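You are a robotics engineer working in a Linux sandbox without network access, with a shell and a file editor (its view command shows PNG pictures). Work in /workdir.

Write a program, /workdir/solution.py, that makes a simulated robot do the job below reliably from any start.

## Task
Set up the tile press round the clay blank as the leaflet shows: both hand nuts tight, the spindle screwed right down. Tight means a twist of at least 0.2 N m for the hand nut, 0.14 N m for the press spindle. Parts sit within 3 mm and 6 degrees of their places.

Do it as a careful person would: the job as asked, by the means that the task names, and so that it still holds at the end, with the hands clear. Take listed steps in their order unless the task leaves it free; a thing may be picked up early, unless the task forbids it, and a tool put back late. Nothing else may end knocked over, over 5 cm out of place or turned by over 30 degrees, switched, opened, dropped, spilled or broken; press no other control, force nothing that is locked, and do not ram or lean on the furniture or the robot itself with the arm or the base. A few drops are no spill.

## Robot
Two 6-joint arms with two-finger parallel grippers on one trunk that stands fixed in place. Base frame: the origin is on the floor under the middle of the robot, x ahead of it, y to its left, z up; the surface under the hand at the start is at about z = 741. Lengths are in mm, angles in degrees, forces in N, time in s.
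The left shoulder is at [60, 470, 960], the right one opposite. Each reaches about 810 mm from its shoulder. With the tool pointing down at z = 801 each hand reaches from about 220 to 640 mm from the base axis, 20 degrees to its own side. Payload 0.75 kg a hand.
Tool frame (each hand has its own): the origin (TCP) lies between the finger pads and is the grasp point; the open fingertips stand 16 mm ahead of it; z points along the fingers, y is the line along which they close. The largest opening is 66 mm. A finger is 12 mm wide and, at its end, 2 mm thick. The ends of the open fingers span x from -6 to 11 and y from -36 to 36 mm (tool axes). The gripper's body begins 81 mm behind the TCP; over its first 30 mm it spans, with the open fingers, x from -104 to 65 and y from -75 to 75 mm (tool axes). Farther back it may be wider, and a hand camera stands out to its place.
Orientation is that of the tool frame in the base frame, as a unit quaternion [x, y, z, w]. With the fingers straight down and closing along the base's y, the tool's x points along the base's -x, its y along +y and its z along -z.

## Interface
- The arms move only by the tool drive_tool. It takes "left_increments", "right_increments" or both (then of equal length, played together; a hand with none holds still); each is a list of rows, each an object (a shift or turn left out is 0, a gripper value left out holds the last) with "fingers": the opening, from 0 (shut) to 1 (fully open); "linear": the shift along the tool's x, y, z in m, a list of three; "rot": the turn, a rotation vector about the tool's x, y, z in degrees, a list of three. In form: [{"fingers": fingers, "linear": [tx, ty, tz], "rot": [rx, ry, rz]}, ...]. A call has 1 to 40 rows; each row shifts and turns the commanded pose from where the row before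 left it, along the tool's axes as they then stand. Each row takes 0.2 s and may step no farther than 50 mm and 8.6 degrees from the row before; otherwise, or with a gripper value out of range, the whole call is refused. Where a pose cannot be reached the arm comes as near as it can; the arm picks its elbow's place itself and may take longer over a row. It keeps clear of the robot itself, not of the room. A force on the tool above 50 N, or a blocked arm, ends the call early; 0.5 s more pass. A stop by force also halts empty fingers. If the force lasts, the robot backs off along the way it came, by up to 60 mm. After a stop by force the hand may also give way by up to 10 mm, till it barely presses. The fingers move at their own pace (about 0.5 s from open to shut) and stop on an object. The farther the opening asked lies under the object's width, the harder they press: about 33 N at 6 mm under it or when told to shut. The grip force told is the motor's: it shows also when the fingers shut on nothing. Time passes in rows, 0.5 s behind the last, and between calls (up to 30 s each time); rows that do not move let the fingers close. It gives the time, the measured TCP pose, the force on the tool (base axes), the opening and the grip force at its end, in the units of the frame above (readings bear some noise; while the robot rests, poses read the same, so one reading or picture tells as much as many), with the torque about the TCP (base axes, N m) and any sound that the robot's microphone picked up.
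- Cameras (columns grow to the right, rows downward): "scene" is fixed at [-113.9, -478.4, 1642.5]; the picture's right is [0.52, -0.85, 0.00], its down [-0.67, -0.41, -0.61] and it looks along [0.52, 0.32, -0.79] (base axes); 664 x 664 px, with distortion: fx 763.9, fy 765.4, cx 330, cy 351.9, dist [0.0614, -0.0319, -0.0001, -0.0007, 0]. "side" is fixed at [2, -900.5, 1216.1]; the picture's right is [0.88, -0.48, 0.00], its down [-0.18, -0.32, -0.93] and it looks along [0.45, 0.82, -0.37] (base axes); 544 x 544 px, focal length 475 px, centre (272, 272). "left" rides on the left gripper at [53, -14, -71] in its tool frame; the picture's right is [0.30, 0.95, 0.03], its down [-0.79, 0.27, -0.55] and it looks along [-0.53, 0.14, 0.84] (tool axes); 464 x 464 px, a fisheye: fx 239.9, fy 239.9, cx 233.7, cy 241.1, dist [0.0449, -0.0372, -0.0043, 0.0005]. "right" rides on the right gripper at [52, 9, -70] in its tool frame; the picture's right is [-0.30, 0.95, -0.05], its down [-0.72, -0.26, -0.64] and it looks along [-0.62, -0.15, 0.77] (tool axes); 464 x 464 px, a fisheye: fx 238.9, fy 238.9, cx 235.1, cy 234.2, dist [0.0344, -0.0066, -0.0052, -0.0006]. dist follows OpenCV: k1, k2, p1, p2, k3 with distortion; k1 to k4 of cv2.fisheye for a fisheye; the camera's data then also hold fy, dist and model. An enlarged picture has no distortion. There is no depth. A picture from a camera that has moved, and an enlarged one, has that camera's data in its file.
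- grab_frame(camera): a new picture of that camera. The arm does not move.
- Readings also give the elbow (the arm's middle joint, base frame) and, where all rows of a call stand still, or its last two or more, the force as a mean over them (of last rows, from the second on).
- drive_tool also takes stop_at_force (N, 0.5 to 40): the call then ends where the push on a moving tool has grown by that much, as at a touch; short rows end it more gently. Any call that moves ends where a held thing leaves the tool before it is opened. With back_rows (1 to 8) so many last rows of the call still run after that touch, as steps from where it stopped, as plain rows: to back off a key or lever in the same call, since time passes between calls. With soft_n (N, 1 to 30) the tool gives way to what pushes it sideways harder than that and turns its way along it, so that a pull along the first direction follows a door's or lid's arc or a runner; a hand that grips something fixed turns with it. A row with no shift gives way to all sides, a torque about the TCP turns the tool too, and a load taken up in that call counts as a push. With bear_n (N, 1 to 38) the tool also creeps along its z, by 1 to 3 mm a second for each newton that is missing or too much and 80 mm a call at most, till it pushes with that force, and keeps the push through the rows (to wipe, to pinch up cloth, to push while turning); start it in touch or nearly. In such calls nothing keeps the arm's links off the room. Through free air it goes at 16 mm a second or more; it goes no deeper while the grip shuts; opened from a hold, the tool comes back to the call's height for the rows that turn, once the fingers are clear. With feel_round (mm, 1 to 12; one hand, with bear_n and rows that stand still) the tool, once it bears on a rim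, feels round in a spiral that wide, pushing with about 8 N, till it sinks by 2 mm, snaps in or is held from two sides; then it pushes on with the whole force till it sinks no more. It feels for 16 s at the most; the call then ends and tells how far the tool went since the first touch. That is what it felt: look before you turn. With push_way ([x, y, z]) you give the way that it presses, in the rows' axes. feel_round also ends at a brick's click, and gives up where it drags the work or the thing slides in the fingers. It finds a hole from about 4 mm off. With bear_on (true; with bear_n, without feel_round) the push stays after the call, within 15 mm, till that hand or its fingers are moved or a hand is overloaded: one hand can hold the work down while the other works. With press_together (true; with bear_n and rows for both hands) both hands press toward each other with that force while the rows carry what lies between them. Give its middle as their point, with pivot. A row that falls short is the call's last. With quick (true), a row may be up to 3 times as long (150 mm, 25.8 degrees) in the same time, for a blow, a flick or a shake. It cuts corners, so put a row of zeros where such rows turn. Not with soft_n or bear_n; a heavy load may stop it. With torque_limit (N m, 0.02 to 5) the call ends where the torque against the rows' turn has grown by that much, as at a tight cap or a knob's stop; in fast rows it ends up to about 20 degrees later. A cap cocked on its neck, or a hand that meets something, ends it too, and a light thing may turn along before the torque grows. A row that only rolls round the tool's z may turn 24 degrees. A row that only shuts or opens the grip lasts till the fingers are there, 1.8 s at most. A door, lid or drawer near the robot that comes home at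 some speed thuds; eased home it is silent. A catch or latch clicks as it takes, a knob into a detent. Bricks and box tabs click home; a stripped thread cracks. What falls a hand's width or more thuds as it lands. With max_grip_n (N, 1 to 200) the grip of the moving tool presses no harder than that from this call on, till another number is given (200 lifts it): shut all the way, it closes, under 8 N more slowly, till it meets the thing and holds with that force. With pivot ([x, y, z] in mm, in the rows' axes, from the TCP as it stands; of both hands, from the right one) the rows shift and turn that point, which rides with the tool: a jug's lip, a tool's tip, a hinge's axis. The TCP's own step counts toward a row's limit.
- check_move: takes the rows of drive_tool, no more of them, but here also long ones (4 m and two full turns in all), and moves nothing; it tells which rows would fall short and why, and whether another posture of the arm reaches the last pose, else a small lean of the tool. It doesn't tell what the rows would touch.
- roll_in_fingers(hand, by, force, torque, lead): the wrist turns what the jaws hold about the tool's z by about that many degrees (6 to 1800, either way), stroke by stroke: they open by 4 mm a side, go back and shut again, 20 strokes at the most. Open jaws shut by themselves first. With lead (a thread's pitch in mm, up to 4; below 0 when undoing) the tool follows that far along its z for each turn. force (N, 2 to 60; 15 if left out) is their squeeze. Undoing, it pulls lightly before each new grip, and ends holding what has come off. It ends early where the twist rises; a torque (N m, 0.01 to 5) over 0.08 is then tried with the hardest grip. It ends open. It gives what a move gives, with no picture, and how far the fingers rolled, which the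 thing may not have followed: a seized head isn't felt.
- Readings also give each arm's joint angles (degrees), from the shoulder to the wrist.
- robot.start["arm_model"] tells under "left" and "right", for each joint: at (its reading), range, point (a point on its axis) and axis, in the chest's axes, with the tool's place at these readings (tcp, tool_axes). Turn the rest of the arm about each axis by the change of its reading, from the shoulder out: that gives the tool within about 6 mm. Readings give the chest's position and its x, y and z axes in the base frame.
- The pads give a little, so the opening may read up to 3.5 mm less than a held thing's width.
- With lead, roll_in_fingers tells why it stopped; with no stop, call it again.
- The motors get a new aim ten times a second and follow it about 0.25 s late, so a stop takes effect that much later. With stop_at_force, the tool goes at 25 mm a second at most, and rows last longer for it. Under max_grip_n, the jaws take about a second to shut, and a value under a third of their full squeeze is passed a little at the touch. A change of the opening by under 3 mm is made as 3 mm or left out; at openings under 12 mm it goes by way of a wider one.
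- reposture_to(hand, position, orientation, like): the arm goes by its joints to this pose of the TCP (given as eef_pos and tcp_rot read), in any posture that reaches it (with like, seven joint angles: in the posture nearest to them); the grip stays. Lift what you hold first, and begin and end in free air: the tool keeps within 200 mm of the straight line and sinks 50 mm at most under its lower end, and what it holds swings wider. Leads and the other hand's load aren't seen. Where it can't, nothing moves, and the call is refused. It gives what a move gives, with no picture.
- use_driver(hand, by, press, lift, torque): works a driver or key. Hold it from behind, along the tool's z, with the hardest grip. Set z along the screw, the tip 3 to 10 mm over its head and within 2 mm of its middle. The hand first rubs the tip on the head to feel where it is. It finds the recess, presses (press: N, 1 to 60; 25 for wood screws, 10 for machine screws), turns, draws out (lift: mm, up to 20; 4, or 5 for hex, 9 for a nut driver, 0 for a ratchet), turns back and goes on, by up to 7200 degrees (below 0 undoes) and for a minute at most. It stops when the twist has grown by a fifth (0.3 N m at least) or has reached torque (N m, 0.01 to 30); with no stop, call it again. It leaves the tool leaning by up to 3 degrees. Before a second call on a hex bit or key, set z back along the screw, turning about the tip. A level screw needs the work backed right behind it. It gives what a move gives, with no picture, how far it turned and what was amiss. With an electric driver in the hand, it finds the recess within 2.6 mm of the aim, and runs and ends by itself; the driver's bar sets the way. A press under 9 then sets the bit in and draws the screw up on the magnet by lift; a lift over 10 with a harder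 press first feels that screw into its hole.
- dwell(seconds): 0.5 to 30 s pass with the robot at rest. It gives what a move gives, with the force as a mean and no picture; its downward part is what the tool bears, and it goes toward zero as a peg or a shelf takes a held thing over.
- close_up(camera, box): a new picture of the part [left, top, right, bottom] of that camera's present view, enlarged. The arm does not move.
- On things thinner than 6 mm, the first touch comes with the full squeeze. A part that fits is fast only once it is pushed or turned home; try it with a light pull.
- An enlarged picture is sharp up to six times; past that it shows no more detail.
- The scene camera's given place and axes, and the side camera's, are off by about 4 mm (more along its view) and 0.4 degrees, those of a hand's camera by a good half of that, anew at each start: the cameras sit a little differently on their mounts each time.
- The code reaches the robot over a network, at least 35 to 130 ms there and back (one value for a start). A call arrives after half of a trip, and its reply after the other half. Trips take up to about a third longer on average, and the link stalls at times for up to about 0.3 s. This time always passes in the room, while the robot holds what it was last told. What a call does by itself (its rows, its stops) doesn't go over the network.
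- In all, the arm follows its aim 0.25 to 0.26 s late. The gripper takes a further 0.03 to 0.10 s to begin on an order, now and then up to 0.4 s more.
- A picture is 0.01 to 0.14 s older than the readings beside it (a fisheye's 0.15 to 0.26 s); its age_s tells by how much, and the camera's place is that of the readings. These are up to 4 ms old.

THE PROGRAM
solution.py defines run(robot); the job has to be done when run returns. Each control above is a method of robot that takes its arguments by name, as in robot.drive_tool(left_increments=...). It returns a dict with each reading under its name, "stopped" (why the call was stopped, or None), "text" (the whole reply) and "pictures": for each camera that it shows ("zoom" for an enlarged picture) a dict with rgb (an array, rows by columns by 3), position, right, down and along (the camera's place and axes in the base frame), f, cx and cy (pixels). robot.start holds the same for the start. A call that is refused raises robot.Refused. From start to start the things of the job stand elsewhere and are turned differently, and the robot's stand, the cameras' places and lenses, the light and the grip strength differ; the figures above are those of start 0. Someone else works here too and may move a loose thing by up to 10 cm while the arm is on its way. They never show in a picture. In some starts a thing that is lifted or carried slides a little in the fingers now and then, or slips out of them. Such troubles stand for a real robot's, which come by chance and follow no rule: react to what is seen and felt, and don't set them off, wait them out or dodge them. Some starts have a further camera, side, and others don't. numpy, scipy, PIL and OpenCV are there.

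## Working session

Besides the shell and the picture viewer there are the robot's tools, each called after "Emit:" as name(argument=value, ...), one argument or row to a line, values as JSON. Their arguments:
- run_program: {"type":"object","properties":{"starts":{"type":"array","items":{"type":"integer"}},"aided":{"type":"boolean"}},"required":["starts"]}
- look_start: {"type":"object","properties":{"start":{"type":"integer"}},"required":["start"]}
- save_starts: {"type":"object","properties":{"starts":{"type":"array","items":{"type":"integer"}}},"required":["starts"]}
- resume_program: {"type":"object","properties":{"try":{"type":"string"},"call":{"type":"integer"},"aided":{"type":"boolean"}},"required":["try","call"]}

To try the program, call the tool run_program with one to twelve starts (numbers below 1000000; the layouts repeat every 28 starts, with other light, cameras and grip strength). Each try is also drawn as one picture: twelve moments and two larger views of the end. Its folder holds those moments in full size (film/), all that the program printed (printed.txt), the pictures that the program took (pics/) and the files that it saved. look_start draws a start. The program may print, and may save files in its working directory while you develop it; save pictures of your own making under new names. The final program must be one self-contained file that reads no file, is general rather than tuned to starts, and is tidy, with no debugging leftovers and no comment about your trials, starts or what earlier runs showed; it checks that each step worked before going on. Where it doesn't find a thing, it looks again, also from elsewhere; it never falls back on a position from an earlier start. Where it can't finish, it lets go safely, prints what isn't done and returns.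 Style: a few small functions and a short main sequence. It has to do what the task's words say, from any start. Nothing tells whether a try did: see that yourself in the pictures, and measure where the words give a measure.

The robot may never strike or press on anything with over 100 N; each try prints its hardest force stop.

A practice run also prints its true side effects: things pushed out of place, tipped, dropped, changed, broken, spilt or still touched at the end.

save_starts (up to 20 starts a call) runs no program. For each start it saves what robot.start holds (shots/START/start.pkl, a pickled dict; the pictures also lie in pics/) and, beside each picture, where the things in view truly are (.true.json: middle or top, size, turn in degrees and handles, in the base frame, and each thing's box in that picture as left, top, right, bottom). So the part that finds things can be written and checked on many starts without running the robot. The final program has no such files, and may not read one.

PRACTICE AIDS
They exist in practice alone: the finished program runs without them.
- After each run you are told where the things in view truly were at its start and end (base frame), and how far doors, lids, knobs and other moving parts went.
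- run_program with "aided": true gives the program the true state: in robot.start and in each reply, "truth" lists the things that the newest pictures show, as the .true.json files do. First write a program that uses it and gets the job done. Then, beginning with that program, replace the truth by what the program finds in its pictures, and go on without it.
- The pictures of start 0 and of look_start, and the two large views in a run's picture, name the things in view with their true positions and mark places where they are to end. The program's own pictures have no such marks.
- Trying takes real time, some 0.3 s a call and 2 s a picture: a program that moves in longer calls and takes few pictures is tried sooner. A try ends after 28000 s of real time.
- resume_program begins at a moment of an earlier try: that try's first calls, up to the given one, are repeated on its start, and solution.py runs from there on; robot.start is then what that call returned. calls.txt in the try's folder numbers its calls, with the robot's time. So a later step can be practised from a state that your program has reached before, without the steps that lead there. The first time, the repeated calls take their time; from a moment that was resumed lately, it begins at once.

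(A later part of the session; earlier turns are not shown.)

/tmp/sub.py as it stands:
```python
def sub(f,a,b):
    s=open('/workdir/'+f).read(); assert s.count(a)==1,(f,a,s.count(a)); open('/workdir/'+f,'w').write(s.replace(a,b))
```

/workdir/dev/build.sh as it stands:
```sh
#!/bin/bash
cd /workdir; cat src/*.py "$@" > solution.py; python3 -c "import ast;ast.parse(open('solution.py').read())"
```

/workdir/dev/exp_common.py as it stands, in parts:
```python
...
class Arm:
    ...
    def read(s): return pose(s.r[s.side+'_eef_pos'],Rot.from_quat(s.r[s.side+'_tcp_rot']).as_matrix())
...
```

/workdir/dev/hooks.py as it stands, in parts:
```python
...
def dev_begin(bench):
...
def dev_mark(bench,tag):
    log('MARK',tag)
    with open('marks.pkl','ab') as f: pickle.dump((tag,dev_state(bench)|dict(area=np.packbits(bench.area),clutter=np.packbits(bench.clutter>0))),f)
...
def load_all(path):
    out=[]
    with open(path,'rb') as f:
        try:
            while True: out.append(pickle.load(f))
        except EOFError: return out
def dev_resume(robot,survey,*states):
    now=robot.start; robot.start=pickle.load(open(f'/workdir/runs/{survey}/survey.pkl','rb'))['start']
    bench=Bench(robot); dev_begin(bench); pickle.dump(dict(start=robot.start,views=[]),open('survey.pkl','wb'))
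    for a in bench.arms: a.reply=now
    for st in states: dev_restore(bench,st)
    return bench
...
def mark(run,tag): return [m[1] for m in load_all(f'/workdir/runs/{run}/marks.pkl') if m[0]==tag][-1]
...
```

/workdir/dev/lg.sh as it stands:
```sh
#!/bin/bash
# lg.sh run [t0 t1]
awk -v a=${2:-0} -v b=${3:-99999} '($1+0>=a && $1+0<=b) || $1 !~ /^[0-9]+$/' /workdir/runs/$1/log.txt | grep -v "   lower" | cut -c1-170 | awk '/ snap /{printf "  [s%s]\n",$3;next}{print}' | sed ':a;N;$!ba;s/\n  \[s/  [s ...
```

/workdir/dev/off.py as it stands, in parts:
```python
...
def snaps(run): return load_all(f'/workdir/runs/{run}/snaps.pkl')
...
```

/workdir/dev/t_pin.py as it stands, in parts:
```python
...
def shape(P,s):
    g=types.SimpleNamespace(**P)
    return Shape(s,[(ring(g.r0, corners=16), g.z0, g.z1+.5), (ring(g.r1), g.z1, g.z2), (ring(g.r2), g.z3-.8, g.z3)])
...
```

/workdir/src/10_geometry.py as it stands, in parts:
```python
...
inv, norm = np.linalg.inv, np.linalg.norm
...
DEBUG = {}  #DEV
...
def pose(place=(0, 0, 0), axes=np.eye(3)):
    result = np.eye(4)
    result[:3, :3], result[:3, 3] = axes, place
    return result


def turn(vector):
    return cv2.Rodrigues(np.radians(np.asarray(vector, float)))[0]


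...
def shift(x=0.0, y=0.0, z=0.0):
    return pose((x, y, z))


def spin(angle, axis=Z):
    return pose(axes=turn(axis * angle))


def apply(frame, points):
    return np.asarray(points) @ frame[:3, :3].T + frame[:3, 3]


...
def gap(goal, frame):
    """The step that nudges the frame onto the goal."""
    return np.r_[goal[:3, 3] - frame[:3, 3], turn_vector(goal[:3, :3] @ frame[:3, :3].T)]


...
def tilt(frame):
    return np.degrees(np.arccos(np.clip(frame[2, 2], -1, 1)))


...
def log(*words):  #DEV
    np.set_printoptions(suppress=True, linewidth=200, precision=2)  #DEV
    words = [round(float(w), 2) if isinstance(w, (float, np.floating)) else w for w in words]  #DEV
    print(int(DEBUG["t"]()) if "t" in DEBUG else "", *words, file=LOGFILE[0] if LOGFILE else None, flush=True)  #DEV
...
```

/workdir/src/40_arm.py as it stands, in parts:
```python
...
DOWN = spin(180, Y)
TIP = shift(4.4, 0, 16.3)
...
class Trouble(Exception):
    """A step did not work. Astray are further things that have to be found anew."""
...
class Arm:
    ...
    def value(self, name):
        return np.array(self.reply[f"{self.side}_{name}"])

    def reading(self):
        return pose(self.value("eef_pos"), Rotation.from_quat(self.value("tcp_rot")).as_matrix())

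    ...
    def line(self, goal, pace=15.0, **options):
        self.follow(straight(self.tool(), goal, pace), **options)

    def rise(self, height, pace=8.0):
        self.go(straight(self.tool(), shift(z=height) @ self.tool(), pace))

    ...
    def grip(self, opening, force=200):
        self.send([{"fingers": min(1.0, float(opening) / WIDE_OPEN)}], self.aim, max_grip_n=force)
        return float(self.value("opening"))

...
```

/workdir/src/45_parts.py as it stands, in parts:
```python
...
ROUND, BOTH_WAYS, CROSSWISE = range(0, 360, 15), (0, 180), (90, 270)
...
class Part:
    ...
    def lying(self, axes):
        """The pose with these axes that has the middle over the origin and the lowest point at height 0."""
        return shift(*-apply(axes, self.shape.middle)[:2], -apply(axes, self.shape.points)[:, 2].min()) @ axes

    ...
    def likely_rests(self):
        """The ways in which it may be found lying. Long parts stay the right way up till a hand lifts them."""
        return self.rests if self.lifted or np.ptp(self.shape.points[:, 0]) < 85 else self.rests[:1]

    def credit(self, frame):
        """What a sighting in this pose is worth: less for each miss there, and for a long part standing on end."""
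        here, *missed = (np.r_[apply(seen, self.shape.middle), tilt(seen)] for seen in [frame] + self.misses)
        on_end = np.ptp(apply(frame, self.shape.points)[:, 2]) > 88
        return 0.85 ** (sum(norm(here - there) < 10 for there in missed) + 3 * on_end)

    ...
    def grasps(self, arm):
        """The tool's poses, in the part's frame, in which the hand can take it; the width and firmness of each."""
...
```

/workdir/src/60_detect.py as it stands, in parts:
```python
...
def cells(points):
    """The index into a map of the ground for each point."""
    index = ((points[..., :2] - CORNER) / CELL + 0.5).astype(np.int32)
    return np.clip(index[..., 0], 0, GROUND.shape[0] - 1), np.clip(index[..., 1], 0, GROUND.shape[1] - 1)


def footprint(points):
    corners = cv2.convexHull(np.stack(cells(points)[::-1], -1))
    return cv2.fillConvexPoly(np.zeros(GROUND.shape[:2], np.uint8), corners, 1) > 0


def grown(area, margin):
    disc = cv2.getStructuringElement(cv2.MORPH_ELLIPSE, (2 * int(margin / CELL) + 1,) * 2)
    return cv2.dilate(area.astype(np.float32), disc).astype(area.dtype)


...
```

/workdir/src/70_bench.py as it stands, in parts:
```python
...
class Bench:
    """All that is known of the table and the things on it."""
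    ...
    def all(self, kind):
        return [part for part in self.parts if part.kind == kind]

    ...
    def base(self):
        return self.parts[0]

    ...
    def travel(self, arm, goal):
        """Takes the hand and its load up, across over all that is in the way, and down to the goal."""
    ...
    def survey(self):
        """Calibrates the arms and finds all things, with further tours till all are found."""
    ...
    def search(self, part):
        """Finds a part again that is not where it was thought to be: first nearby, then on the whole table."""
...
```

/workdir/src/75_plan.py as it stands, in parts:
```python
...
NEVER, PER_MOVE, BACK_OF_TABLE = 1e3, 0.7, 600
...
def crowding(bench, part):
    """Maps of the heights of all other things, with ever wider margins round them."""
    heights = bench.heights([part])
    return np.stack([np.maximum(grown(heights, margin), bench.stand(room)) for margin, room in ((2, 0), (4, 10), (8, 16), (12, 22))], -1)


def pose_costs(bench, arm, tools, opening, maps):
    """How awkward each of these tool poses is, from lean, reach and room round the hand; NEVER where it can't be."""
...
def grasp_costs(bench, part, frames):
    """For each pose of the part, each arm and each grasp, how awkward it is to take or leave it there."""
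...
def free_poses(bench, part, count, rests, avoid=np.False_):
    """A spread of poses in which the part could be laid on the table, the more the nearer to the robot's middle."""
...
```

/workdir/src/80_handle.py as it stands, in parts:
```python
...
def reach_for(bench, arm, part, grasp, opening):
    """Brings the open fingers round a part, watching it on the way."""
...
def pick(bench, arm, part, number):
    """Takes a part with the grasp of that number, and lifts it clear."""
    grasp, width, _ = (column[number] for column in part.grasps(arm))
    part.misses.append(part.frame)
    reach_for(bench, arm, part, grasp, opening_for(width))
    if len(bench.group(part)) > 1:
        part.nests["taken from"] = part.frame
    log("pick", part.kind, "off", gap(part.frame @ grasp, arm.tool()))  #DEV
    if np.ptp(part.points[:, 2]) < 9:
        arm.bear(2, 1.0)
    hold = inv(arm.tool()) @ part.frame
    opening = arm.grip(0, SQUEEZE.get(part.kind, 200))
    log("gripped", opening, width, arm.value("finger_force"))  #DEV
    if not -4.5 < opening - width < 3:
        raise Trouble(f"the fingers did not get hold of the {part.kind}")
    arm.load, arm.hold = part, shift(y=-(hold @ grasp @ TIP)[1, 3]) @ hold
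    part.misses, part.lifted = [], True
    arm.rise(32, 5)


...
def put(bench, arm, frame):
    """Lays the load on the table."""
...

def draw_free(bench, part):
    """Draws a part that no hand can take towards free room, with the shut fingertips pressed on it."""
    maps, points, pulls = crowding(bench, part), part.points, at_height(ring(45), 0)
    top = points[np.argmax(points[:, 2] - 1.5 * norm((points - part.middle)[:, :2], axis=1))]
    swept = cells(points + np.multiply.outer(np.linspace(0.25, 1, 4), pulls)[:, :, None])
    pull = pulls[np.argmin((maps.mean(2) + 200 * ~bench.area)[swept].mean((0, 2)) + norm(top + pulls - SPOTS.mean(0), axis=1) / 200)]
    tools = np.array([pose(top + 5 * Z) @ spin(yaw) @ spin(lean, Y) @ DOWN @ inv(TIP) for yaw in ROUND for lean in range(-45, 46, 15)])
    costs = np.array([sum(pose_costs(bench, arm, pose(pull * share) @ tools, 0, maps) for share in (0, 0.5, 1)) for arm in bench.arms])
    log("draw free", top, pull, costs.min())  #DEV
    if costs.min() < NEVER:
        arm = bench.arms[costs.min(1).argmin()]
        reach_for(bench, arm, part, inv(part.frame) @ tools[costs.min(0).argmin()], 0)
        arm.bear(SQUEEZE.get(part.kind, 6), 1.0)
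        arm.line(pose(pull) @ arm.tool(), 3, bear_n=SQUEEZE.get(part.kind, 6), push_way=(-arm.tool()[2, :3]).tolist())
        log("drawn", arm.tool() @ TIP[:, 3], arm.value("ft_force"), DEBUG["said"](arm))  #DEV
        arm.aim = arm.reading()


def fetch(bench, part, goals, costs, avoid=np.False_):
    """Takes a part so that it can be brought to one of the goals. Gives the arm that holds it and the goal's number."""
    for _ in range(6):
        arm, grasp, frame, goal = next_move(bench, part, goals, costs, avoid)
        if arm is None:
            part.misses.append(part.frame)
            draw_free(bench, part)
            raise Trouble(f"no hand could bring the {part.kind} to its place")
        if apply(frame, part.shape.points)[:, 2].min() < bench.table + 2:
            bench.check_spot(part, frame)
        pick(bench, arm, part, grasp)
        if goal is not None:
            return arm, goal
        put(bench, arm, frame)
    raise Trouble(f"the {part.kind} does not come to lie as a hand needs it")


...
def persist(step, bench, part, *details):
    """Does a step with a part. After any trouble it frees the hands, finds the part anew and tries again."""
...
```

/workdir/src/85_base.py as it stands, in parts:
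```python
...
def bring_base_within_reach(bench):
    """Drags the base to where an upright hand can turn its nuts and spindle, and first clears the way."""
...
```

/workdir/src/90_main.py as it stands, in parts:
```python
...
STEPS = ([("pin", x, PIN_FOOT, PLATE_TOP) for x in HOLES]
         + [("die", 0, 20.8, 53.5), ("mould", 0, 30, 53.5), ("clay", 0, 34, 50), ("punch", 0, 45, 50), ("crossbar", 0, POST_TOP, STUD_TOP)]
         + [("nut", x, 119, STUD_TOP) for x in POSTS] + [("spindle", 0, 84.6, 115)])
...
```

View /tmp/m.png

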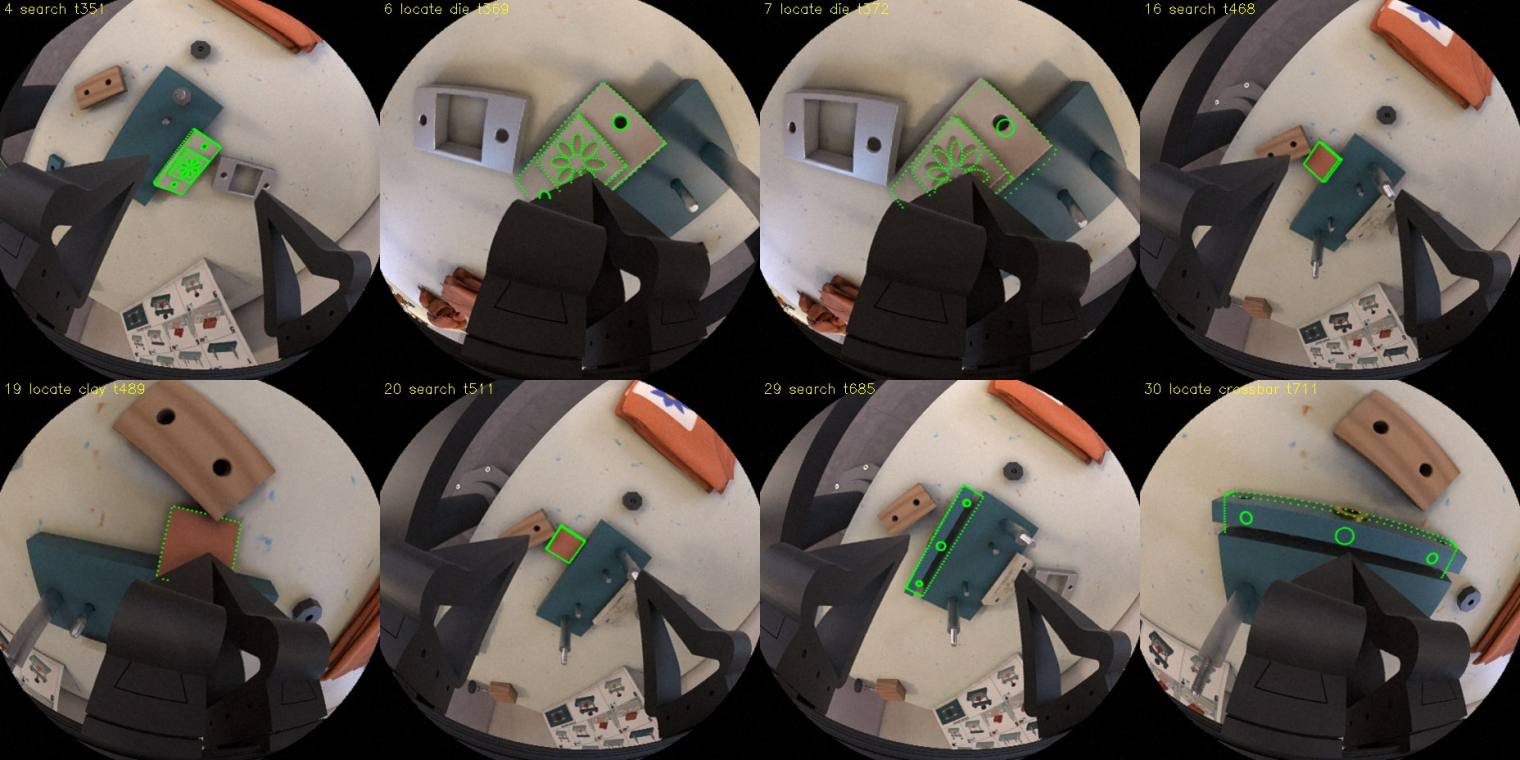

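```bash
cd /workdir && python3 - <<'E'
exec(open('dev/sub.py').read())
s=open('src/80_handle.py').read()
a,b=s.index('def draw_free'),s.index('def fetch')
s=s[:a]+'''def shoves(bench, part):
    """The ways to push a part with the shut fingertips: how awkward each is, the arm, its first and last pose."""
    maps, points, middle = crowding(bench, part), part.points, part.middle
    height = max(points[:, 2].max() - 9, bench.table + 3)
    for angle in ROUND:
        way = turn(Z * angle)[:, 0]
        along, across, _ = ((points[points[:, 2] > height - 6] - middle) @ turn(Z * angle)).T
        start = middle + way * (along[abs(across) < 14].min(initial=0) - 14) + Z * (height - middle[2])
        tools = np.array([pose(start) @ spin(angle + yaw) @ spin(lean, Y) @ DOWN @ inv(TIP) for yaw in ROUND[::3] for lean in (-35, 0, 35)])
        blocked = (maps.mean(2) + 200 * ~bench.area)[cells(points + np.outer((15, 30, 45), way)[:, None])].mean()
        for arm in bench.arms:
            costs = sum(pose_costs(bench, arm, pose(way * step) @ tools, 0, maps) for step in (0, 20, 40, 60)) / 4
            yield costs.min() + blocked / 3 + np.ptp(points @ way) / 50, arm, tools[costs.argmin()], pose(60 * way) @ tools[costs.argmin()]


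def shove(bench, part):
    """Pushes a part that no hand can take off what it leans on, off its narrow side or towards free room."""
    cost, arm, start, end = min(shoves(bench, part), key=lambda found: found[0])
    log("shove", cost, start @ TIP[:, 3], gap(end, start)[:2])  #DEV
    part.misses.append(part.frame)
    if cost < NEVER / 4:
        reach_for(bench, arm, part, inv(part.frame) @ start, 0)
        arm.line(end, 4)
        arm.rise(45)


'''+s[b:]
open('src/80_handle.py','w').write(s)
sub('src/80_handle.py','''            part.misses.append(part.frame)
            draw_free(bench, part)
''','''            shove(bench, part)
''')
sub('src/45_parts.py','''        """The ways in which it may be found lying. Long parts stay the right way up till a hand lifts them."""
        return self.rests if self.lifted or np.ptp(self.shape.points[:, 0]) < 85 else self.rests[:1]
''','''        """The ways in which it may be found. A long part is the right way up till it is lifted; then it may fall on its side."""
        if np.ptp(self.shape.points[:, 0]) < 85:
            return self.rests
        return self.rests + [self.lying(spin(90, X))] if self.lifted else self.rests[:1]
''')
sub('src/45_parts.py','''less for each miss there, and for a long part standing on end."""''','''less for each miss there, and for a long part on its end or side."""''')
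sub('src/45_parts.py','''        on_end = np.ptp(apply(frame, self.shape.points)[:, 2]) > 88
        return 0.85 ** (sum(norm(here - there) < 10 for there in missed) + 3 * on_end)''','''        on_end, on_side = np.ptp(apply(frame, self.shape.points)[:, 2]) > 88, abs(frame[2, 1]) > 0.8
        return 0.85 ** (sum(norm(here - there) < 10 for there in missed) + 3 * on_end + on_side)''')
E
cat > dev/x_lean.py <<'E'

def run(robot):
    name='030_start101'
    bench=dev_resume(robot,name,mark(name,'survey'),snaps_[-1]['state'])
    for a in bench.arms: a.aim=a.reading()
    for p in bench.all('pin'): p.nests['taken from']=p.frame
    for p in bench.parts: p.lifted=p.kind in('die','crossbar')
    DEBUG['search_truth']=1
    for kind in ('crossbar','die'):
        part=bench.all(kind)[0]
        bench.search(part); print(kind,'found',part.middle.round(),round(tilt(part.frame)))
        persist(set_aside,bench,part,grown(footprint(bench.base.points),80))
snaps_=load_all('/workdir/runs/037_start101/snaps.pkl')
E
dev/build.sh dev/hooks.py dev/x_lean.py; tail -1 runs/037_start101/calls.txt
```

```text
392 716.3 s drive_tool
```

Emit:
resume_program(
  try="037_start101",
  call=392,
  aided=true,
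)

```text
start 101: the program ran to its end; ended at 973 s after 108 calls; force stops 0; side effects: none; picture: runs/038_start101/film.png
truly, at the start (base frame, mm): press base middle [528.0, 11.0, 808.0], turned -89.0 degrees; guide pin middle [357.0, 281.0, 773.0], turned 95.0 degrees; guide pin middle [336.0, 248.0, 773.0], turned 105.0 degrees; flower die middle [477.0, 179.0, 752.0], turned -76.0 degrees; tile mould middle [616.0, 307.0, 755.0], turned 30.0 degrees; clay blank middle [404.0, -152.0, 751.0], turned 91.0 degrees; square punch middle [286.0, -224.0, 759.0], turned 94.0 degrees; press crossbar middle [357.0, 18.0, 755.0], turned -80.0 degrees; hand nut middle [313.0, -165.0, 753.0], turned -66.0 degrees; hand nut middle [426.0, 404.0, 753.0], turned -116.0 degrees; press spindle middle [460.0, -269.0, 761.0], turned -60.0 degrees; pin holder middle [346.0, 264.0, 755.0], turned -122.0 degrees; spindle holder middle [520.0, -198.0, 765.0], turned 46.0 degrees
truly, at the end (base frame, mm): press base middle [468.0, 257.0, 808.0], turned -85.0 degrees; guide pin middle [465.0, 294.0, 776.0], turned -48.0 degrees; guide pin middle [472.0, 219.0, 776.0], turned 173.0 degrees; flower die middle [405.0, -30.0, 752.0], turned -180.0 degrees; tile mould middle [616.0, 307.0, 755.0], turned 30.0 degrees; clay blank middle [384.0, 291.0, 751.0], turned -5.0 degrees; square punch middle [286.0, -224.0, 759.0], turned 94.0 degrees; press crossbar middle [404.0, 27.0, 755.0], turned -180.0 degrees; hand nut middle [313.0, -165.0, 753.0], turned -66.0 degrees; hand nut middle [426.0, 404.0, 753.0], turned -116.0 degrees; press spindle middle [460.0, -269.0, 761.0], turned -60.0 degrees; spindle holder middle [520.0, -198.0, 765.0], turned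 46.0 degrees; pin holder middle [329.0, 265.0, 755.0], turned -108.0 degrees; leaflet middle [791.0, -64.0, 871.0], turned -89.0 degrees
crossbar found [386. 249. 754.] 0
Trying again, as the crossbar is not where it was.
Trying again, as the crossbar is not where it was.
die found [521. 263. 762.] 33
```

```bash
cd /workdir && for d in runs/02[5-7]_* runs/03[04]_*; do [ -f $d/log.txt ] && echo -n "${d#*start}:$(grep -m1 ' drags' $d/log.txt | sed 's/.*\[/[/' | tr -d ' ') "; done; cat > dev/x_drop.py <<'E'

DEBUG['search_truth']=1
DROPS=('die','crossbar','mould','spindle','crossbar','die','mould','spindle')
def run(robot):
    bench=Bench(robot); dev_begin(bench); bench.survey(); dev_mark(bench,'survey'); bring_base_within_reach(bench)
    rng=np.random.default_rng(int(abs(bench.base.middle[0])*1000))
    for pin,st in zip(bench.all('pin'),STEPS): persist(assemble,bench,pin,*st[1:])
    out=[]
    for kind in DROPS:
        part=bench.all(kind)[0]; n=[0]
        def step(bench,part):
            if n[0]==0:
                goals=np.array([bench.base.frame@shift(rng.uniform(-60,60),rng.choice([-1,1])*rng.uniform(40,85),rng.uniform(90,150))@spin(rng.normal(0,25))@tw for _ in range(6) for tw in part.twins[::max(1,len(part.twins)//6)]])
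                arm,g=fetch(bench,part,goals,grasp_costs(bench,part,goals)+NEVER*~part.grasps(bench.arms[0])[2])
                bench.travel(arm,goals[g]@inv(arm.hold)); n[0]=1
                arm.grip(float(arm.value('opening'))+7); arm.grip(0); log('DROPPED',kind)
                raise Trouble('TEST '+kind)
            n[0]+=1
            goals=free_poses(bench,part,150,part.rests[:1],grown(footprint(bench.base.points),70))
            arm,g=fetch(bench,part,goals,grasp_costs(bench,part,goals)); put(bench,arm,goals[g])
        try:
            import io,contextlib
            with contextlib.redirect_stdout(io.StringIO()): persist(step,bench,part)
            out.append(f'{kind} ok{n[0]-1}')
        except Lost as e:
            out.append(f'{kind} LOST@{int(DEBUG["t"]())}'); log('LOST',e)
            if sum('LOST' in o for o in out)>0: break
    print(*out,sep=', ')
E
dev/build.sh dev/hooks.py dev/x_drop.py
```

```text
1:[12] 10:[13,9] 13:[13,13] 21:[10,10] 3:[13,12] 5:[13] 6:[4,13] 8:[6,9,12] 11:[13] 14:[4] 15:[12,10] 16:[11,13] 17:[13,13] 19:[13] 20:[13] 25:[13] 14:[4] 15:[12,10] 16:[10,13] 19:[13] 22:[] 23:[13] 24:[13,13] 25:[13] 100:[11,13] 101:[13,13] 102:[13,13,13] 103:[13] 104:[13] 107:[13] 115:[13,12] 117:[13] 102:[13,13,13] 105:[10,10] 106:[] 108:[13,13] 109:[13] 110:[9,13,13] 111:[] 112:[12,12] 113:[12] 
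```

Emit:
run_program(
  starts=[22,106,111,14,103,11],
  aided=true,
)

```text
start 22: the program ran to its end; ended at 1163 s after 672 calls; force stops 0; side effects: press mould was dropped, not set down; press spindle was dropped, not set down; press head was dropped, not set down; press die was dropped, not set down; picture: runs/039_start22/film.png
truly, at the start (base frame, mm): press base middle [456.0, 226.0, 793.0], turned -173.0 degrees; guide pin middle [293.0, 312.0, 761.0], turned 85.0 degrees; guide pin middle [302.0, 276.0, 761.0], turned 60.0 degrees; flower die middle [455.0, 369.0, 741.0], turned -138.0 degrees; tile mould middle [648.0, 171.0, 744.0], turned 94.0 degrees; clay blank middle [314.0, 502.0, 740.0], turned 67.0 degrees; square punch middle [433.0, -83.0, 748.0], turned 10.0 degrees; press crossbar middle [282.0, -14.0, 743.0], turned 91.0 degrees; hand nut middle [301.0, 196.0, 742.0], turned 74.0 degrees; hand nut middle [341.0, 80.0, 742.0], turned -37.0 degrees; press spindle middle [476.0, 58.0, 749.0], turned -93.0 degrees; spindle holder middle [554.0, -57.0, 753.0], turned -88.0 degrees; pin holder middle [298.0, 294.0, 744.0], turned -76.0 degrees; folded orange t-shirt middle [458.0, 707.0, 764.0]; folded orange t-shirt middle [458.0, 698.0, 744.0]
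truly, at the end (base frame, mm): press base middle [455.0, 226.0, 793.0], turned -173.0 degrees; guide pin middle [491.0, 230.0, 764.0], turned -102.0 degrees; guide pin middle [420.0, 222.0, 764.0], turned 22.0 degrees; flower die middle [530.0, 460.0, 741.0], turned -120.0 degrees; tile mould middle [382.0, 15.0, 744.0], turned 121.0 degrees; clay blank middle [314.0, 502.0, 740.0], turned 67.0 degrees; square punch middle [433.0, -83.0, 748.0], turned 10.0 degrees; press crossbar middle [436.0, 471.0, 743.0], turned -88.0 degrees; hand nut middle [301.0, 196.0, 742.0], turned 74.0 degrees; hand nut middle [303.0, -73.0, 742.0], turned -174.0 degrees; press spindle middle [374.0, 427.0, 749.0], turned -43.0 degrees; pin holder middle [297.0, 294.0, 744.0], turned -77.0 degrees; folded orange t-shirt middle [458.0, 698.0, 744.0]; folded orange t-shirt middle [458.0, 707.0, 764.0]
die ok1, crossbar ok1, mould ok3, spindle ok1, crossbar ok1, die ok1, mould ok1, spindle ok1

start 106: the program crashed; ended at 461 s after 254 calls; force stops 0; side effects: none; picture: runs/039_start106/film.png
truly, at the start (base frame, mm): press base middle [455.0, 226.0, 793.0], turned -173.0 degrees; guide pin middle [293.0, 312.0, 761.0], turned 85.0 degrees; guide pin middle [302.0, 276.0, 761.0], turned 60.0 degrees; flower die middle [455.0, 369.0, 741.0], turned -138.0 degrees; tile mould middle [648.0, 172.0, 744.0], turned 94.0 degrees; clay blank middle [314.0, 502.0, 740.0], turned 67.0 degrees; square punch middle [433.0, -83.0, 748.0], turned 10.0 degrees; press crossbar middle [282.0, -14.0, 743.0], turned 91.0 degrees; hand nut middle [301.0, 196.0, 742.0], turned 74.0 degrees; hand nut middle [341.0, 81.0, 742.0], turned -37.0 degrees; press spindle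 middle [474.0, 60.0, 749.0], turned -94.0 degrees; spindle holder middle [554.0, -57.0, 753.0], turned -88.0 degrees; pin holder middle [298.0, 294.0, 744.0], turned -76.0 degrees
truly, at the end (base frame, mm): press base middle [455.0, 226.0, 793.0], turned -173.0 degrees; guide pin middle [293.0, 312.0, 761.0], turned 85.0 degrees; guide pin middle [409.0, 221.0, 770.0], turned 23.0 degrees; flower die middle [455.0, 369.0, 741.0], turned -138.0 degrees; tile mould middle [648.0, 172.0, 744.0], turned 94.0 degrees; clay blank middle [314.0, 502.0, 740.0], turned 67.0 degrees; square punch middle [433.0, -83.0, 748.0], turned 10.0 degrees; press crossbar middle [282.0, -14.0, 743.0], turned 91.0 degrees; hand nut middle [301.0, 196.0, 742.0], turned 74.0 degrees; hand nut middle [341.0, 81.0, 742.0], turned -37.0 degrees; press spindle middle [474.0, 60.0, 749.0], turned -94.0 degrees; spindle holder middle [554.0, -57.0, 753.0], turned -88.0 degrees; pin holder middle [298.0, 294.0, 744.0], turned -76.0 degrees; folded orange t-shirt middle [458.0, 707.0, 764.0]; folded orange t-shirt middle [458.0, 699.0, 744.0]
Trying again, as the left arm was stopped: stopped in row 5 (left hand): the held thing left the tool; the commanded pose is now the measured one.
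Trying again, as the pin has been moved.
Trying again, as the pin has been moved.
Traceback (most recent call last):
  File "solution.py", line 1915, in run
    for pin,st in zip(bench.all('pin'),STEPS): persist(assemble,bench,pin,*st[1:])
                                               ~~~~~~~^^^^^^^^^^^^^^^^^^^^^^^^^^^^
  File "solution.py", line 1525, in persist
    bench.search(thing)
    ~~~~~~~~~~~~^^^^^^^
  File "solution.py", line 1266, in search
    raise Lost(f"the {part.kind} is not to be found lying so that it can be used")
<run_path>.Lost: the pin is not to be found lying so that it can be used

start 111: the program ran to its end; ended at 1616 s after 821 calls; force stops 0; side effects: press head was dropped, not set down; press die was dropped, not set down; press spindle was dropped, not set down; picture: runs/039_start111/film.png
truly, at the start (base frame, mm): press base middle [485.0, 206.0, 809.0], turned 67.0 degrees; guide pin middle [324.0, 218.0, 776.0], turned -112.0 degrees; guide pin middle [339.0, 182.0, 776.0], turned -175.0 degrees; flower die middle [581.0, 447.0, 755.0], turned -57.0 degrees; tile mould middle [618.0, 213.0, 758.0], turned -119.0 degrees; clay blank middle [439.0, 379.0, 754.0], turned 167.0 degrees; square punch middle [612.0, 77.0, 762.0], turned -36.0 degrees; press crossbar middle [407.0, -12.0, 758.0], turned -89.0 degrees; hand nut middle [310.0, -55.0, 756.0], turned -7.0 degrees; hand nut middle [444.0, -142.0, 756.0], turned -85.0 degrees; press spindle middle [540.0, -172.0, 764.0], turned -7.0 degrees; spindle holder middle [554.0, -97.0, 782.0], turned -145.0 degrees; pin holder middle [331.0, 200.0, 758.0], turned -67.0 degrees
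truly, at the end (base frame, mm): press base middle [485.0, 206.0, 809.0], turned 67.0 degrees; guide pin middle [499.0, 240.0, 779.0], turned -126.0 degrees; guide pin middle [470.0, 173.0, 779.0], turned -12.0 degrees; flower die middle [520.0, 464.0, 755.0], turned 0.0 degrees; tile mould middle [358.0, 16.0, 758.0], turned 0.0 degrees; clay blank middle [361.0, 455.0, 754.0], turned 63.0 degrees; square punch middle [612.0, 77.0, 762.0], turned -36.0 degrees; press crossbar middle [405.0, 388.0, 758.0], turned -121.0 degrees; hand nut middle [310.0, -55.0, 756.0], turned -7.0 degrees; hand nut middle [444.0, -142.0, 756.0], turned -85.0 degrees; press spindle middle [519.0, 164.0, 777.0], turned -105.0 degrees; pin holder middle [331.0, 200.0, 758.0], turned -67.0 degrees; spindle holder middle [554.0, -97.0, 782.0], turned -145.0 degrees; leaflet middle [846.0, 132.0, 875.0], turned -89.0 degrees
die ok1, crossbar ok1, mould ok1, spindle ok1, crossbar ok1, die ok2, mould ok1, spindle LOST@1593

start 14: the program ran to its end; ended at 1655 s after 778 calls; force stops 0; side effects: none; picture: runs/039_start14/film.png
truly, at the start (base frame, mm): press base middle [404.0, -15.0, 799.0], turned -99.0 degrees; guide pin middle [291.0, 74.0, 765.0], turned 19.0 degrees; guide pin middle [271.0, 39.0, 765.0], turned 174.0 degrees; flower die middle [490.0, 148.0, 744.0], turned 132.0 degrees; tile mould middle [552.0, 53.0, 747.0], turned 27.0 degrees; clay blank middle [324.0, 270.0, 743.0], turned -73.0 degrees; square punch middle [417.0, -202.0, 751.0], turned 165.0 degrees; press crossbar middle [259.0, -121.0, 747.0], turned -98.0 degrees; hand nut middle [350.0, -268.0, 745.0], turned 84.0 degrees; hand nut middle [216.0, -330.0, 745.0],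 turned -144.0 degrees; press spindle middle [517.0, -265.0, 753.0], turned 158.0 degrees; pin holder middle [281.0, 57.0, 747.0], turned -120.0 degrees; spindle holder middle [444.0, -320.0, 757.0], turned -121.0 degrees
truly, at the end (base frame, mm): press base middle [375.0, -30.0, 799.0], turned -109.0 degrees; guide pin middle [362.0, -65.0, 768.0], turned -119.0 degrees; guide pin middle [388.0, 5.0, 768.0], turned 153.0 degrees; flower die middle [450.0, 180.0, 744.0], turned -29.0 degrees; tile mould middle [552.0, 53.0, 747.0], turned 27.0 degrees; clay blank middle [324.0, 270.0, 743.0], turned -73.0 degrees; square punch middle [417.0, -202.0, 751.0], turned 165.0 degrees; press crossbar middle [208.0, -80.0, 747.0], turned -103.0 degrees; hand nut middle [350.0, -268.0, 745.0], turned 84.0 degrees; hand nut middle [216.0, -330.0, 745.0], turned -144.0 degrees; press spindle middle [517.0, -265.0, 753.0], turned 158.0 degrees; pin holder middle [282.0, 57.0, 747.0], turned -121.0 degrees; spindle holder middle [444.0, -320.0, 757.0], turned -121.0 degrees; folded orange t-shirt middle [483.0, 498.0, 767.0]; folded orange t-shirt middle [481.0, 490.0, 747.0]; leaflet middle [768.0, -3.0, 874.0], turned -98.0 degrees
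die ok1, crossbar LOST@1654

start 103: the program ran to its end; ended at 958 s after 514 calls; force stops 1, the hardest at 53 N; side effects: press die was dropped, not set down; press head was dropped, not set down; press mould was dropped, not set down; press spindle was dropped, not set down; picture: runs/039_start103/film.png
truly, at the start (base frame, mm): press base middle [430.0, -3.0, 793.0], turned -87.0 degrees; guide pin middle [381.0, 230.0, 759.0], turned 30.0 degrees; guide pin middle [390.0, 192.0, 759.0], turned -161.0 degrees; flower die middle [570.0, 61.0, 738.0], turned 3.0 degrees; tile mould middle [533.0, 188.0, 742.0], turned -48.0 degrees; clay blank middle [262.0, 156.0, 737.0], turned -65.0 degrees; square punch middle [540.0, -63.0, 746.0], turned -134.0 degrees; press crossbar middle [347.0, -69.0, 741.0], turned 96.0 degrees; hand nut middle [319.0, -207.0, 740.0], turned 14.0 degrees; hand nut middle [263.0, -190.0, 740.0], turned 16.0 degrees; press spindle middle [526.0, -287.0, 747.0], turned 137.0 degrees; pin holder middle [385.0, 211.0, 742.0], turned -77.0 degrees; spindle holder middle [561.0, -241.0, 751.0], turned -77.0 degrees
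truly, at the end (base frame, mm): press base middle [349.0, -17.0, 793.0], turned -137.0 degrees; guide pin middle [322.0, -43.0, 762.0], turned -150.0 degrees; guide pin middle [376.0, 8.0, 762.0], turned 139.0 degrees; flower die middle [450.0, 357.0, 738.0], turned -60.0 degrees; tile mould middle [479.0, 179.0, 742.0], turned 105.0 degrees; clay blank middle [253.0, 162.0, 737.0], turned -58.0 degrees; square punch middle [540.0, -63.0, 746.0], turned -134.0 degrees; press crossbar middle [315.0, 284.0, 741.0], turned 90.0 degrees; hand nut middle [319.0, -207.0, 740.0], turned 14.0 degrees; hand nut middle [263.0, -190.0, 740.0], turned 16.0 degrees; press spindle middle [374.0, -83.0, 771.0], turned -33.0 degrees; spindle holder middle [569.0, -232.0, 751.0], turned -74.0 degrees; folded orange t-shirt middle [367.0, 565.0, 761.0]; folded orange t-shirt middle [364.0, 557.0, 742.0]; leaflet middle [761.0, 41.0, 857.0], turned -84.0 degrees; pin holder middle [384.0, 213.0, 742.0], turned -76.0 degrees
die ok1, crossbar ok2, mould ok2, spindle LOST@958

start 11: the program ran to its end; ended at 732 s after 443 calls; force stops 0; side effects: none; picture: runs/039_start11/film.png
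truly, at the start (base frame, mm): press base middle [471.0, 96.0, 811.0], turned -161.0 degrees; guide pin middle [307.0, 190.0, 777.0], turned 64.0 degrees; guide pin middle [294.0, 153.0, 777.0], turned -14.0 degrees; flower die middle [460.0, 254.0, 756.0], turned -4.0 degrees; tile mould middle [368.0, 397.0, 759.0], turned -16.0 degrees; clay blank middle [326.0, -211.0, 755.0], turned 94.0 degrees; square punch middle [507.0, -10.0, 763.0], turned 46.0 degrees; press crossbar middle [304.0, 17.0, 759.0], turned 72.0 degrees; hand nut middle [282.0, 249.0, 758.0], turned -145.0 degrees; hand nut middle [397.0, -227.0, 758.0], turned 42.0 degrees; press spindle middle [413.0, -117.0, 765.0], turned -134.0 degrees; pin holder middle [300.0, 172.0, 759.0], turned -109.0 degrees; spindle holder middle [540.0, -221.0, 769.0], turned -88.0 degrees; folded orange t-shirt middle [419.0, 607.0, 779.0]; folded orange t-shirt middle [420.0, 599.0, 759.0]
truly, at the end (base frame, mm): press base middle [494.0, 199.0, 811.0], turned -126.0 degrees; guide pin middle [516.0, 228.0, 780.0], turned -72.0 degrees; guide pin middle [472.0, 169.0, 780.0], turned 29.0 degrees; flower die middle [519.0, 446.0, 756.0], turned 134.0 degrees; tile mould middle [400.0, 401.0, 759.0], turned 164.0 degrees; clay blank middle [326.0, -211.0, 755.0], turned 94.0 degrees; square punch middle [507.0, -10.0, 763.0], turned 46.0 degrees; press crossbar middle [335.0, 43.0, 759.0], turned 135.0 degrees; hand nut middle [282.0, 249.0, 758.0], turned -145.0 degrees; hand nut middle [397.0, -227.0, 758.0], turned 42.0 degrees; press spindle middle [410.0, 194.0, 789.0], turned -115.0 degrees; spindle holder middle [540.0, -221.0, 769.0], turned -88.0 degrees; folded orange t-shirt middle [419.0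, 607.0, 779.0]; folded orange t-shirt middle [420.0, 599.0, 759.0]; pin holder middle [298.0, 174.0, 759.0], turned -110.0 degrees
die ok1, crossbar ok1, mould ok1, spindle LOST@732
```

```bash
cd /workdir && dev/lg.sh 039_start11 630 | cut -c1-200; dev/lg.sh 039_start103 850| cut -c1-200; dev/lg.sh 039_start111 1480 | cut -c1-200; grep "TROUBLE" runs/039_start103/log.txt | cut -c1-200
```

```text
631 locate spindle 0.57 [-0.63 0.18 0.83 -0.09 0.02 -0.73] [s60]
631 pick spindle off [-0.68 0.47 2.71 -0.1 0.07 -0.92]
633 gripped 45.5 47.14 33.3
641 DROPPED spindle
641 TROUBLE TEST spindle
641 TRUTH press spindle [410.0, 194.0, 789.0] -115.0 0 [750.0, 828.0] {}
655 search spindle 170 [ 72.9 0.21 179.93 0.14 71.22 0.19 159.18 0.14 73.04 0. ]
732 search spindle 2000 [ 72.94 0.26 180. 0. 65.21 0.23 178.61 0.07 73.04 0. ]
732 LOST the spindle is not to be found lying so that it can be used
854 DROPPED spindle
854 TROUBLE TEST spindle
854 TRUTH press spindle [374.0, -83.0, 771.0] -33.0 0 [732.0, 810.0] {}
867 search clay 110 [ 0.01 0.42 89.99 0.39 0.73 0.34 89.87 0.38]
867 neighbour clay 0.21 0.42 [ -8.02 -27.99 -20.68 44.32 -78.39 1.54]
867 search spindle 170 [ 73.02 0.27 179.97 0.12 72.09 0.18 160.59 0.15]
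958 search clay 110 [ 0.02 0.33 90.02 0.23 4.16 0.36 91.92 0.26]
958 neighbour clay 0.2 0.33 [ -8.83 -26.85 -22.12 45.47 -77.74 2.85]
958 search spindle 2000 [ 73.07 0.3 179.95 0.16 68.2 0.31 178.87 0.06]
958 LOST the spindle is not to be found lying so that it can be used
1509 search die 110 [ 0. 0.36 90.01 0.18 179.99 0.18 89.99 0.25 9.63 0.31 88.22 0.07 172.97 0.13 88.16 0.23 0.03 0.32]
1509 neighbour die 0.36 0.36 [ -0.4 0.07 0.34 -0.04 -0.02 179.76]
1509 search spindle 170 [ 73.01 0.54 179.96 0.2 37.16 0.47 179.54 0.18 73.33 0. ] [s99]
1509 plan spindle 1000.0 now 1000.0 direct 1000.0 arm 1 goal [ 400.2 -110.57 750.22] lean 1.99 2.0 w 46.31
1509 shove 1008.41 [820.97 5.14 785.79 1. ] [ 0. -60.]
1509 TROUBLE no hand could bring the spindle to its place
1509 TRUTH press spindle [519.0, 164.0, 777.0] -105.0 58 [731.0, 824.0] {}
1554 search spindle 170 [ 72.99 0.42 179.97 0.15 34.08 0.52 178.1 0.12 73.33 0. ] [s100]
1554 plan spindle 1000.0 now 1000.0 direct 1000.0 arm 1 goal [ 390.77 -160.77 750.22] lean 43.81 2.0 w 46.31
1554 shove 1004.19 [807.1 28.31 835.9 1. ] [-60. 0.]
1554 TROUBLE no hand could bring the spindle to its place
1554 TRUTH press spindle [519.0, 164.0, 777.0] -105.0 58 [731.0, 824.0] {}
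1593 search spindle 170 [ 73.03 0.44 179.96 0.18 34.15 0.53 179.18 0.2 73.33 0. ] [s101]
1593 plan spindle 1000.0 now 1000.0 direct 1000.0 arm 1 goal [354.23 -79.23 750.22] lean 41.49 2.0 w 46.31
1593 shove 1002.87 [801.97 -0.97 840.33 1. ] [-60. 0.]
1593 TROUBLE no hand could bring the spindle to its place
1593 TRUTH press spindle [519.0, 164.0, 777.0] -105.0 58 [731.0, 824.0] {}
1593 LOST there is no end of trouble with the spindle
324 TROUBLE TEST die
424 TROUBLE TEST crossbar
524 TROUBLE something has been moved where the crossbar is to go
625 TROUBLE TEST mould
672 TROUBLE something has been moved where the mould is to go
797 TROUBLE the right arm was stopped: stopped in row 5 (right hand): the force on the tool passed its limit at 53 N (the readings are from after the stop); the commanded pose is now the measured one
854 TROUBLE TEST spindle
```

```bash
cd /workdir && dev/lg.sh 039_start106 75 | cut -c1-200; dev/lg.sh 039_start14 400 | grep -v TRUTH | head -40| cut -c1-200
```

```text
75 found base 0.46
75 found crossbar 0.83
75 found base 0.49
75 found crossbar 0.88
75 found base 0.48
75 found crossbar 0.88
75 found base 0.48
75 found crossbar 0.88
75 found punch 0.74
75 found mould 0.82
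75 found pin holder 0.8
75 found clay 0.82
75 found spindle holder 0.79
75 found die 0.59
75 found nut 0.85
75 found nut 0.74
75 found spindle 0.58
75 MARK survey
75 drags 0.41 []
75 plan pin 0.05 now 0.03 direct 0.05 arm 0 goal [423.42 215.38 742.89] lean 9.95 9.59 w 7.51
117 locate pin 0.7 [ 0.79 0.68 0.04 -0.07 -0.14 -0.15] [s1]
122 locate pin 0.73 [ 0.05 0.04 -0.19 -0.01 -0.1 0.07] [s2]
124 locate pin 0.73 [ 0.33 0.18 0.37 0.03 -0.02 0.14] [s3]
124 pick pin off [ 0.09 0.44 0.13 -0. -0.18 -0.2 ]
126 gripped 6.2 7.51 32.5
133 hold pin 0.71 [-0.21 0.17 -0.08 0.4 0.02 -0.1 ] 0.71 [-0.21 0.17 -0.08 0.4 0.02 -0.1 ] [s4]
133 locate base 0.79 [ 0.53 -0.04 0.06 -0.33 0.26 0.08] [s5]
138 TROUBLE the left arm was stopped: stopped in row 5 (left hand): the held thing left the tool; the commanded pose is now the measured one
138 TRUTH guide pin [293.0, 312.0, 761.0] 85.0 0 [739.0, 782.0] {}
138 TRUTH guide pin [409.0, 221.0, 770.0] 23.0 38 [750.0, 790.0] {}
138 TRUTH press spindle [474.0, 60.0, 749.0] -94.0 73 [711.0, 788.0] {}
154 search pin 2 [ 0.25 0. 0.47 0.19 0.04 0.34 90. 0.18 90. 0.15 90. 0.03 90. 0.02 90. 0.05]
226 search pin 16 [ 0.25 0. 0.47 0.14 0.06 0.25 104.77 0.21 180. 0.22 84.9 0.23 90.51 0.2 90. 0.22] [s6]
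226 plan pin 0.75 now 0.57 direct 0.75 arm 0 goal [423.98 215.34 743.13] lean 25.02 24.93 w 7.51
250 locate pin 0.51 [-0.2 -0.85 -0.33 0.04 -0. -0.48] [s7]
253 locate pin 0.32 [ 2.3 1.23 0.3 -0. -0. 0.13] [s8]
256 locate pin 0.24 [ 0.22 0.48 -0.44 -0.01 -0.01 -0.25] [s9]
256 TROUBLE the pin has been moved
256 TRUTH guide pin [293.0, 312.0, 761.0] 85.0 0 [739.0, 782.0] {}
256 TRUTH guide pin [409.0, 221.0, 770.0] 23.0 38 [750.0, 790.0] {}
256 TRUTH press spindle [474.0, 60.0, 749.0] -94.0 73 [711.0, 788.0] {}
272 search pin 2 [ 0.25 0. 0.47 0.15 0.03 0.4 90. 0.2 90. 0.07 90. 0.03 90. 0.07 90. 0.08]
344 search pin 16 [ 0.25 0. 0.47 0.13 0.06 0.22 105.42 0.2 180. 0.15 42.9 0.16 90. 0.2 90. 0.2 ] [s10]
344 plan pin 0.52 now 0.46 direct 0.52 arm 0 goal [423.98 215.34 743.13] lean 14.97 14.87 w 7.51
367 locate pin 0.48 [ 6.81 0.61 0.28 -0.03 0.02 5.1 ] [s11]
370 locate pin 0.42 [ 0.93 0.37 -0.27 -0.01 -0. 0.26] [s12]
373 locate pin 0.23 [-0.37 0.34 0.19 0. 0. -0.1 ] [s13]
373 TROUBLE the pin has been moved
373 TRUTH guide pin [293.0, 312.0, 761.0] 85.0 0 [739.0, 782.0] {}
373 TRUTH guide pin [409.0, 221.0, 770.0] 23.0 38 [750.0, 790.0] {}
373 TRUTH press spindle [474.0, 60.0, 749.0] -94.0 73 [711.0, 788.0] {}
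388 search pin 2 [ 0.25 0. 0.47 0.12 0.02 0.38 90. 0.22 90. 0.13 90. 0.01 90. 0.04 90. 0.11]
460 search pin 16 [ 0.25 0. 0.47 0.12 0.03 0.26 90. 0.18 93.18 0.22 90. 0.17 86.22 0.11 35.45 0.09]
423 search crossbar 2000 [0.28 0.4 1.27 0.36] [s31]
423 plan crossbar 1.79 now 0.75 direct 1000.03 arm 1 via [ 290. -225. 739.29] lean 13.01 13.0 w 31.76
448 locate crossbar 0.81 [ 0.14 -0.79 0.64 -0.03 -0. -0.09] [s32]
451 locate crossbar 0.8 [-0.09 0.14 0.12 0.23 -0.03 -0.01] [s33]
454 locate crossbar 0.79 [ 0.02 0.08 -0.16 0.18 -0.01 0.07] [s34]
454 pick crossbar off [ 0.44 -0.24 0.15 0.21 0.1 0.09]
456 gripped 33.1 31.76 32.8
459 TROUBLE the right arm was stopped: stopped in row 4 (right hand): the held thing left the tool; the commanded pose is now the measured one
472 search crossbar 170 [ 0.19 0.3 90. 0.11 179.88 0.08 90. 0. 41.84 0. 91.63 0.12 180. 0. 119.31 0.41]
563 search crossbar 2000 [ 0.31 0.31 90.04 0.13 179.93 0.31 90.04 0.41 3.4 0.04 89.99 0.12 177.42 0.27 90.63 0.31] [s35]
563 plan crossbar 1000.0 now 1000.0 direct 1000.0 arm 1 goal [332.81 -42.61 842.24] lean 119.31 0.17 w 31.76
563 shove 2.54 [329.4 -27.93 774.25 1. ] [-57.96 15.53]
604 locate crossbar 0.19 [-7.32 9.09 1.43 0.04 -0. 1.2 ] [s36]
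604 TROUBLE the crossbar is not where it was
622 search crossbar 170 [ 0.19 0.3 89.77 0.15 179.86 0.09 90. 0. 50.07 0.24 87.05 0.38 129.94 0.24 92.85 0.36]
714 search crossbar 2000 [ 0.08 0.21 90.12 0.16 179.98 0.25 90.02 0.39 0.84 0.04 89.96 0.11 179.33 0.24 91.18 0.28] [s37]
714 plan crossbar 1.06 now 0.5 direct 1.06 arm 0 goal [341.39 -4.02 865.31] lean 42.24 44.88 w 31.76
757 locate crossbar 0.28 [ 2.48 3.01 -1.13 0.01 -0.05 1.11] [s38]
757 TROUBLE the crossbar is not where it was
775 search crossbar 170 [ 0.05 0.34 90.02 0.09 179.95 0.1 90. 0. 45.21 0.04 89.18 0.06 128.77 0.32 83.89 0.34]
866 search crossbar 2000 [ 0.07 0.24 90.23 0.12 179.92 0.32 90.05 0.4 1.77 0.05 90.38 0.11 178.63 0.27 92.16 0.28] [s39]
866 plan crossbar 3.03 now 1.88 direct 1000.03 arm 1 via [ 305. -225. 739.29] lean 23.66 23.71 w 31.76
913 locate crossbar 0.82 [ 0.47 -0.23 0.76 0.31 -0.07 -0.16] [s40]
916 locate crossbar 0.83 [-0.2 -0.15 -0.08 0.03 -0.01 -0.04] [s41]
920 TROUBLE the right arm does not get to [218. -72. 762.]
935 search crossbar 170 [ 0.21 0.25 89.82 0.15 179.91 0.08 90. 0.15 0. 0. 91.59 0.15 180. 0. 51.54 0.34]
1027 search crossbar 2000 [ 0.07 0.07 90.22 0.13 179.97 0.32 90.05 0.41 1.22 0.04 89.82 0.07 179.37 0.25 90.62 0.27] [s42]
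1027 plan crossbar 1000.0 now 1000.0 direct 1000.0 arm 0 goal [316.64 16.39 861.09] lean 51.54 0.17 w 31.76
1027 shove 2.65 [339.35 -23.14 773.7 1. ] [-57.96 15.53]
1062 locate crossbar 0.17 [ 11.86 -11.58 -0.26 0.02 0.01 1.74] [s43]
1062 TROUBLE the crossbar is not where it was
1077 search crossbar 170 [ 0.15 0.24 89.89 0.12 179.92 0.09 90. 0. 45.08 0. 90.67 0.07 130.81 0.16 86.03 0.24]
1170 search crossbar 2000 [ 0.04 0.22 90.03 0.17 179.95 0.32 90.04 0.41 1.78 0.04 134.25 0.11 178.32 0.26 91.05 0.28] [s44]
1170 plan crossbar 1000.0 now 1000.0 direct 1000.0 arm 0 goal [317.74 -18.59 842.17] lean 90.04 0.17 w 31.76
1170 shove 0.87 [410.54 -51.74 762.15 1. ] [ 57.96 -15.53]
1205 locate crossbar 0.3 [-0.2 0.51 -0.47 -0.01 -0.02 -0.19] [s45]
1205 TROUBLE the crossbar is not where it was
1221 search crossbar 170 [ 0. 0. 90.31 0.22 180. 0. 90.05 0.32 52.41 0.08 90.57 0.08 180. 0. 96.01 0.49]
1312 search crossbar 2000 [ 0.03 0.08 89.96 0.21 179.87 0.3 90.03 0.34 3.24 0.04 68.72 0.09 179.72 0.28 89.85 0.32] [s46]
1312 plan crossbar 1000.0 now 1000.0 direct 1000.0 arm 0 goal [337.76 36.91 867.76] lean 96.01 0.17 w 31.76
```

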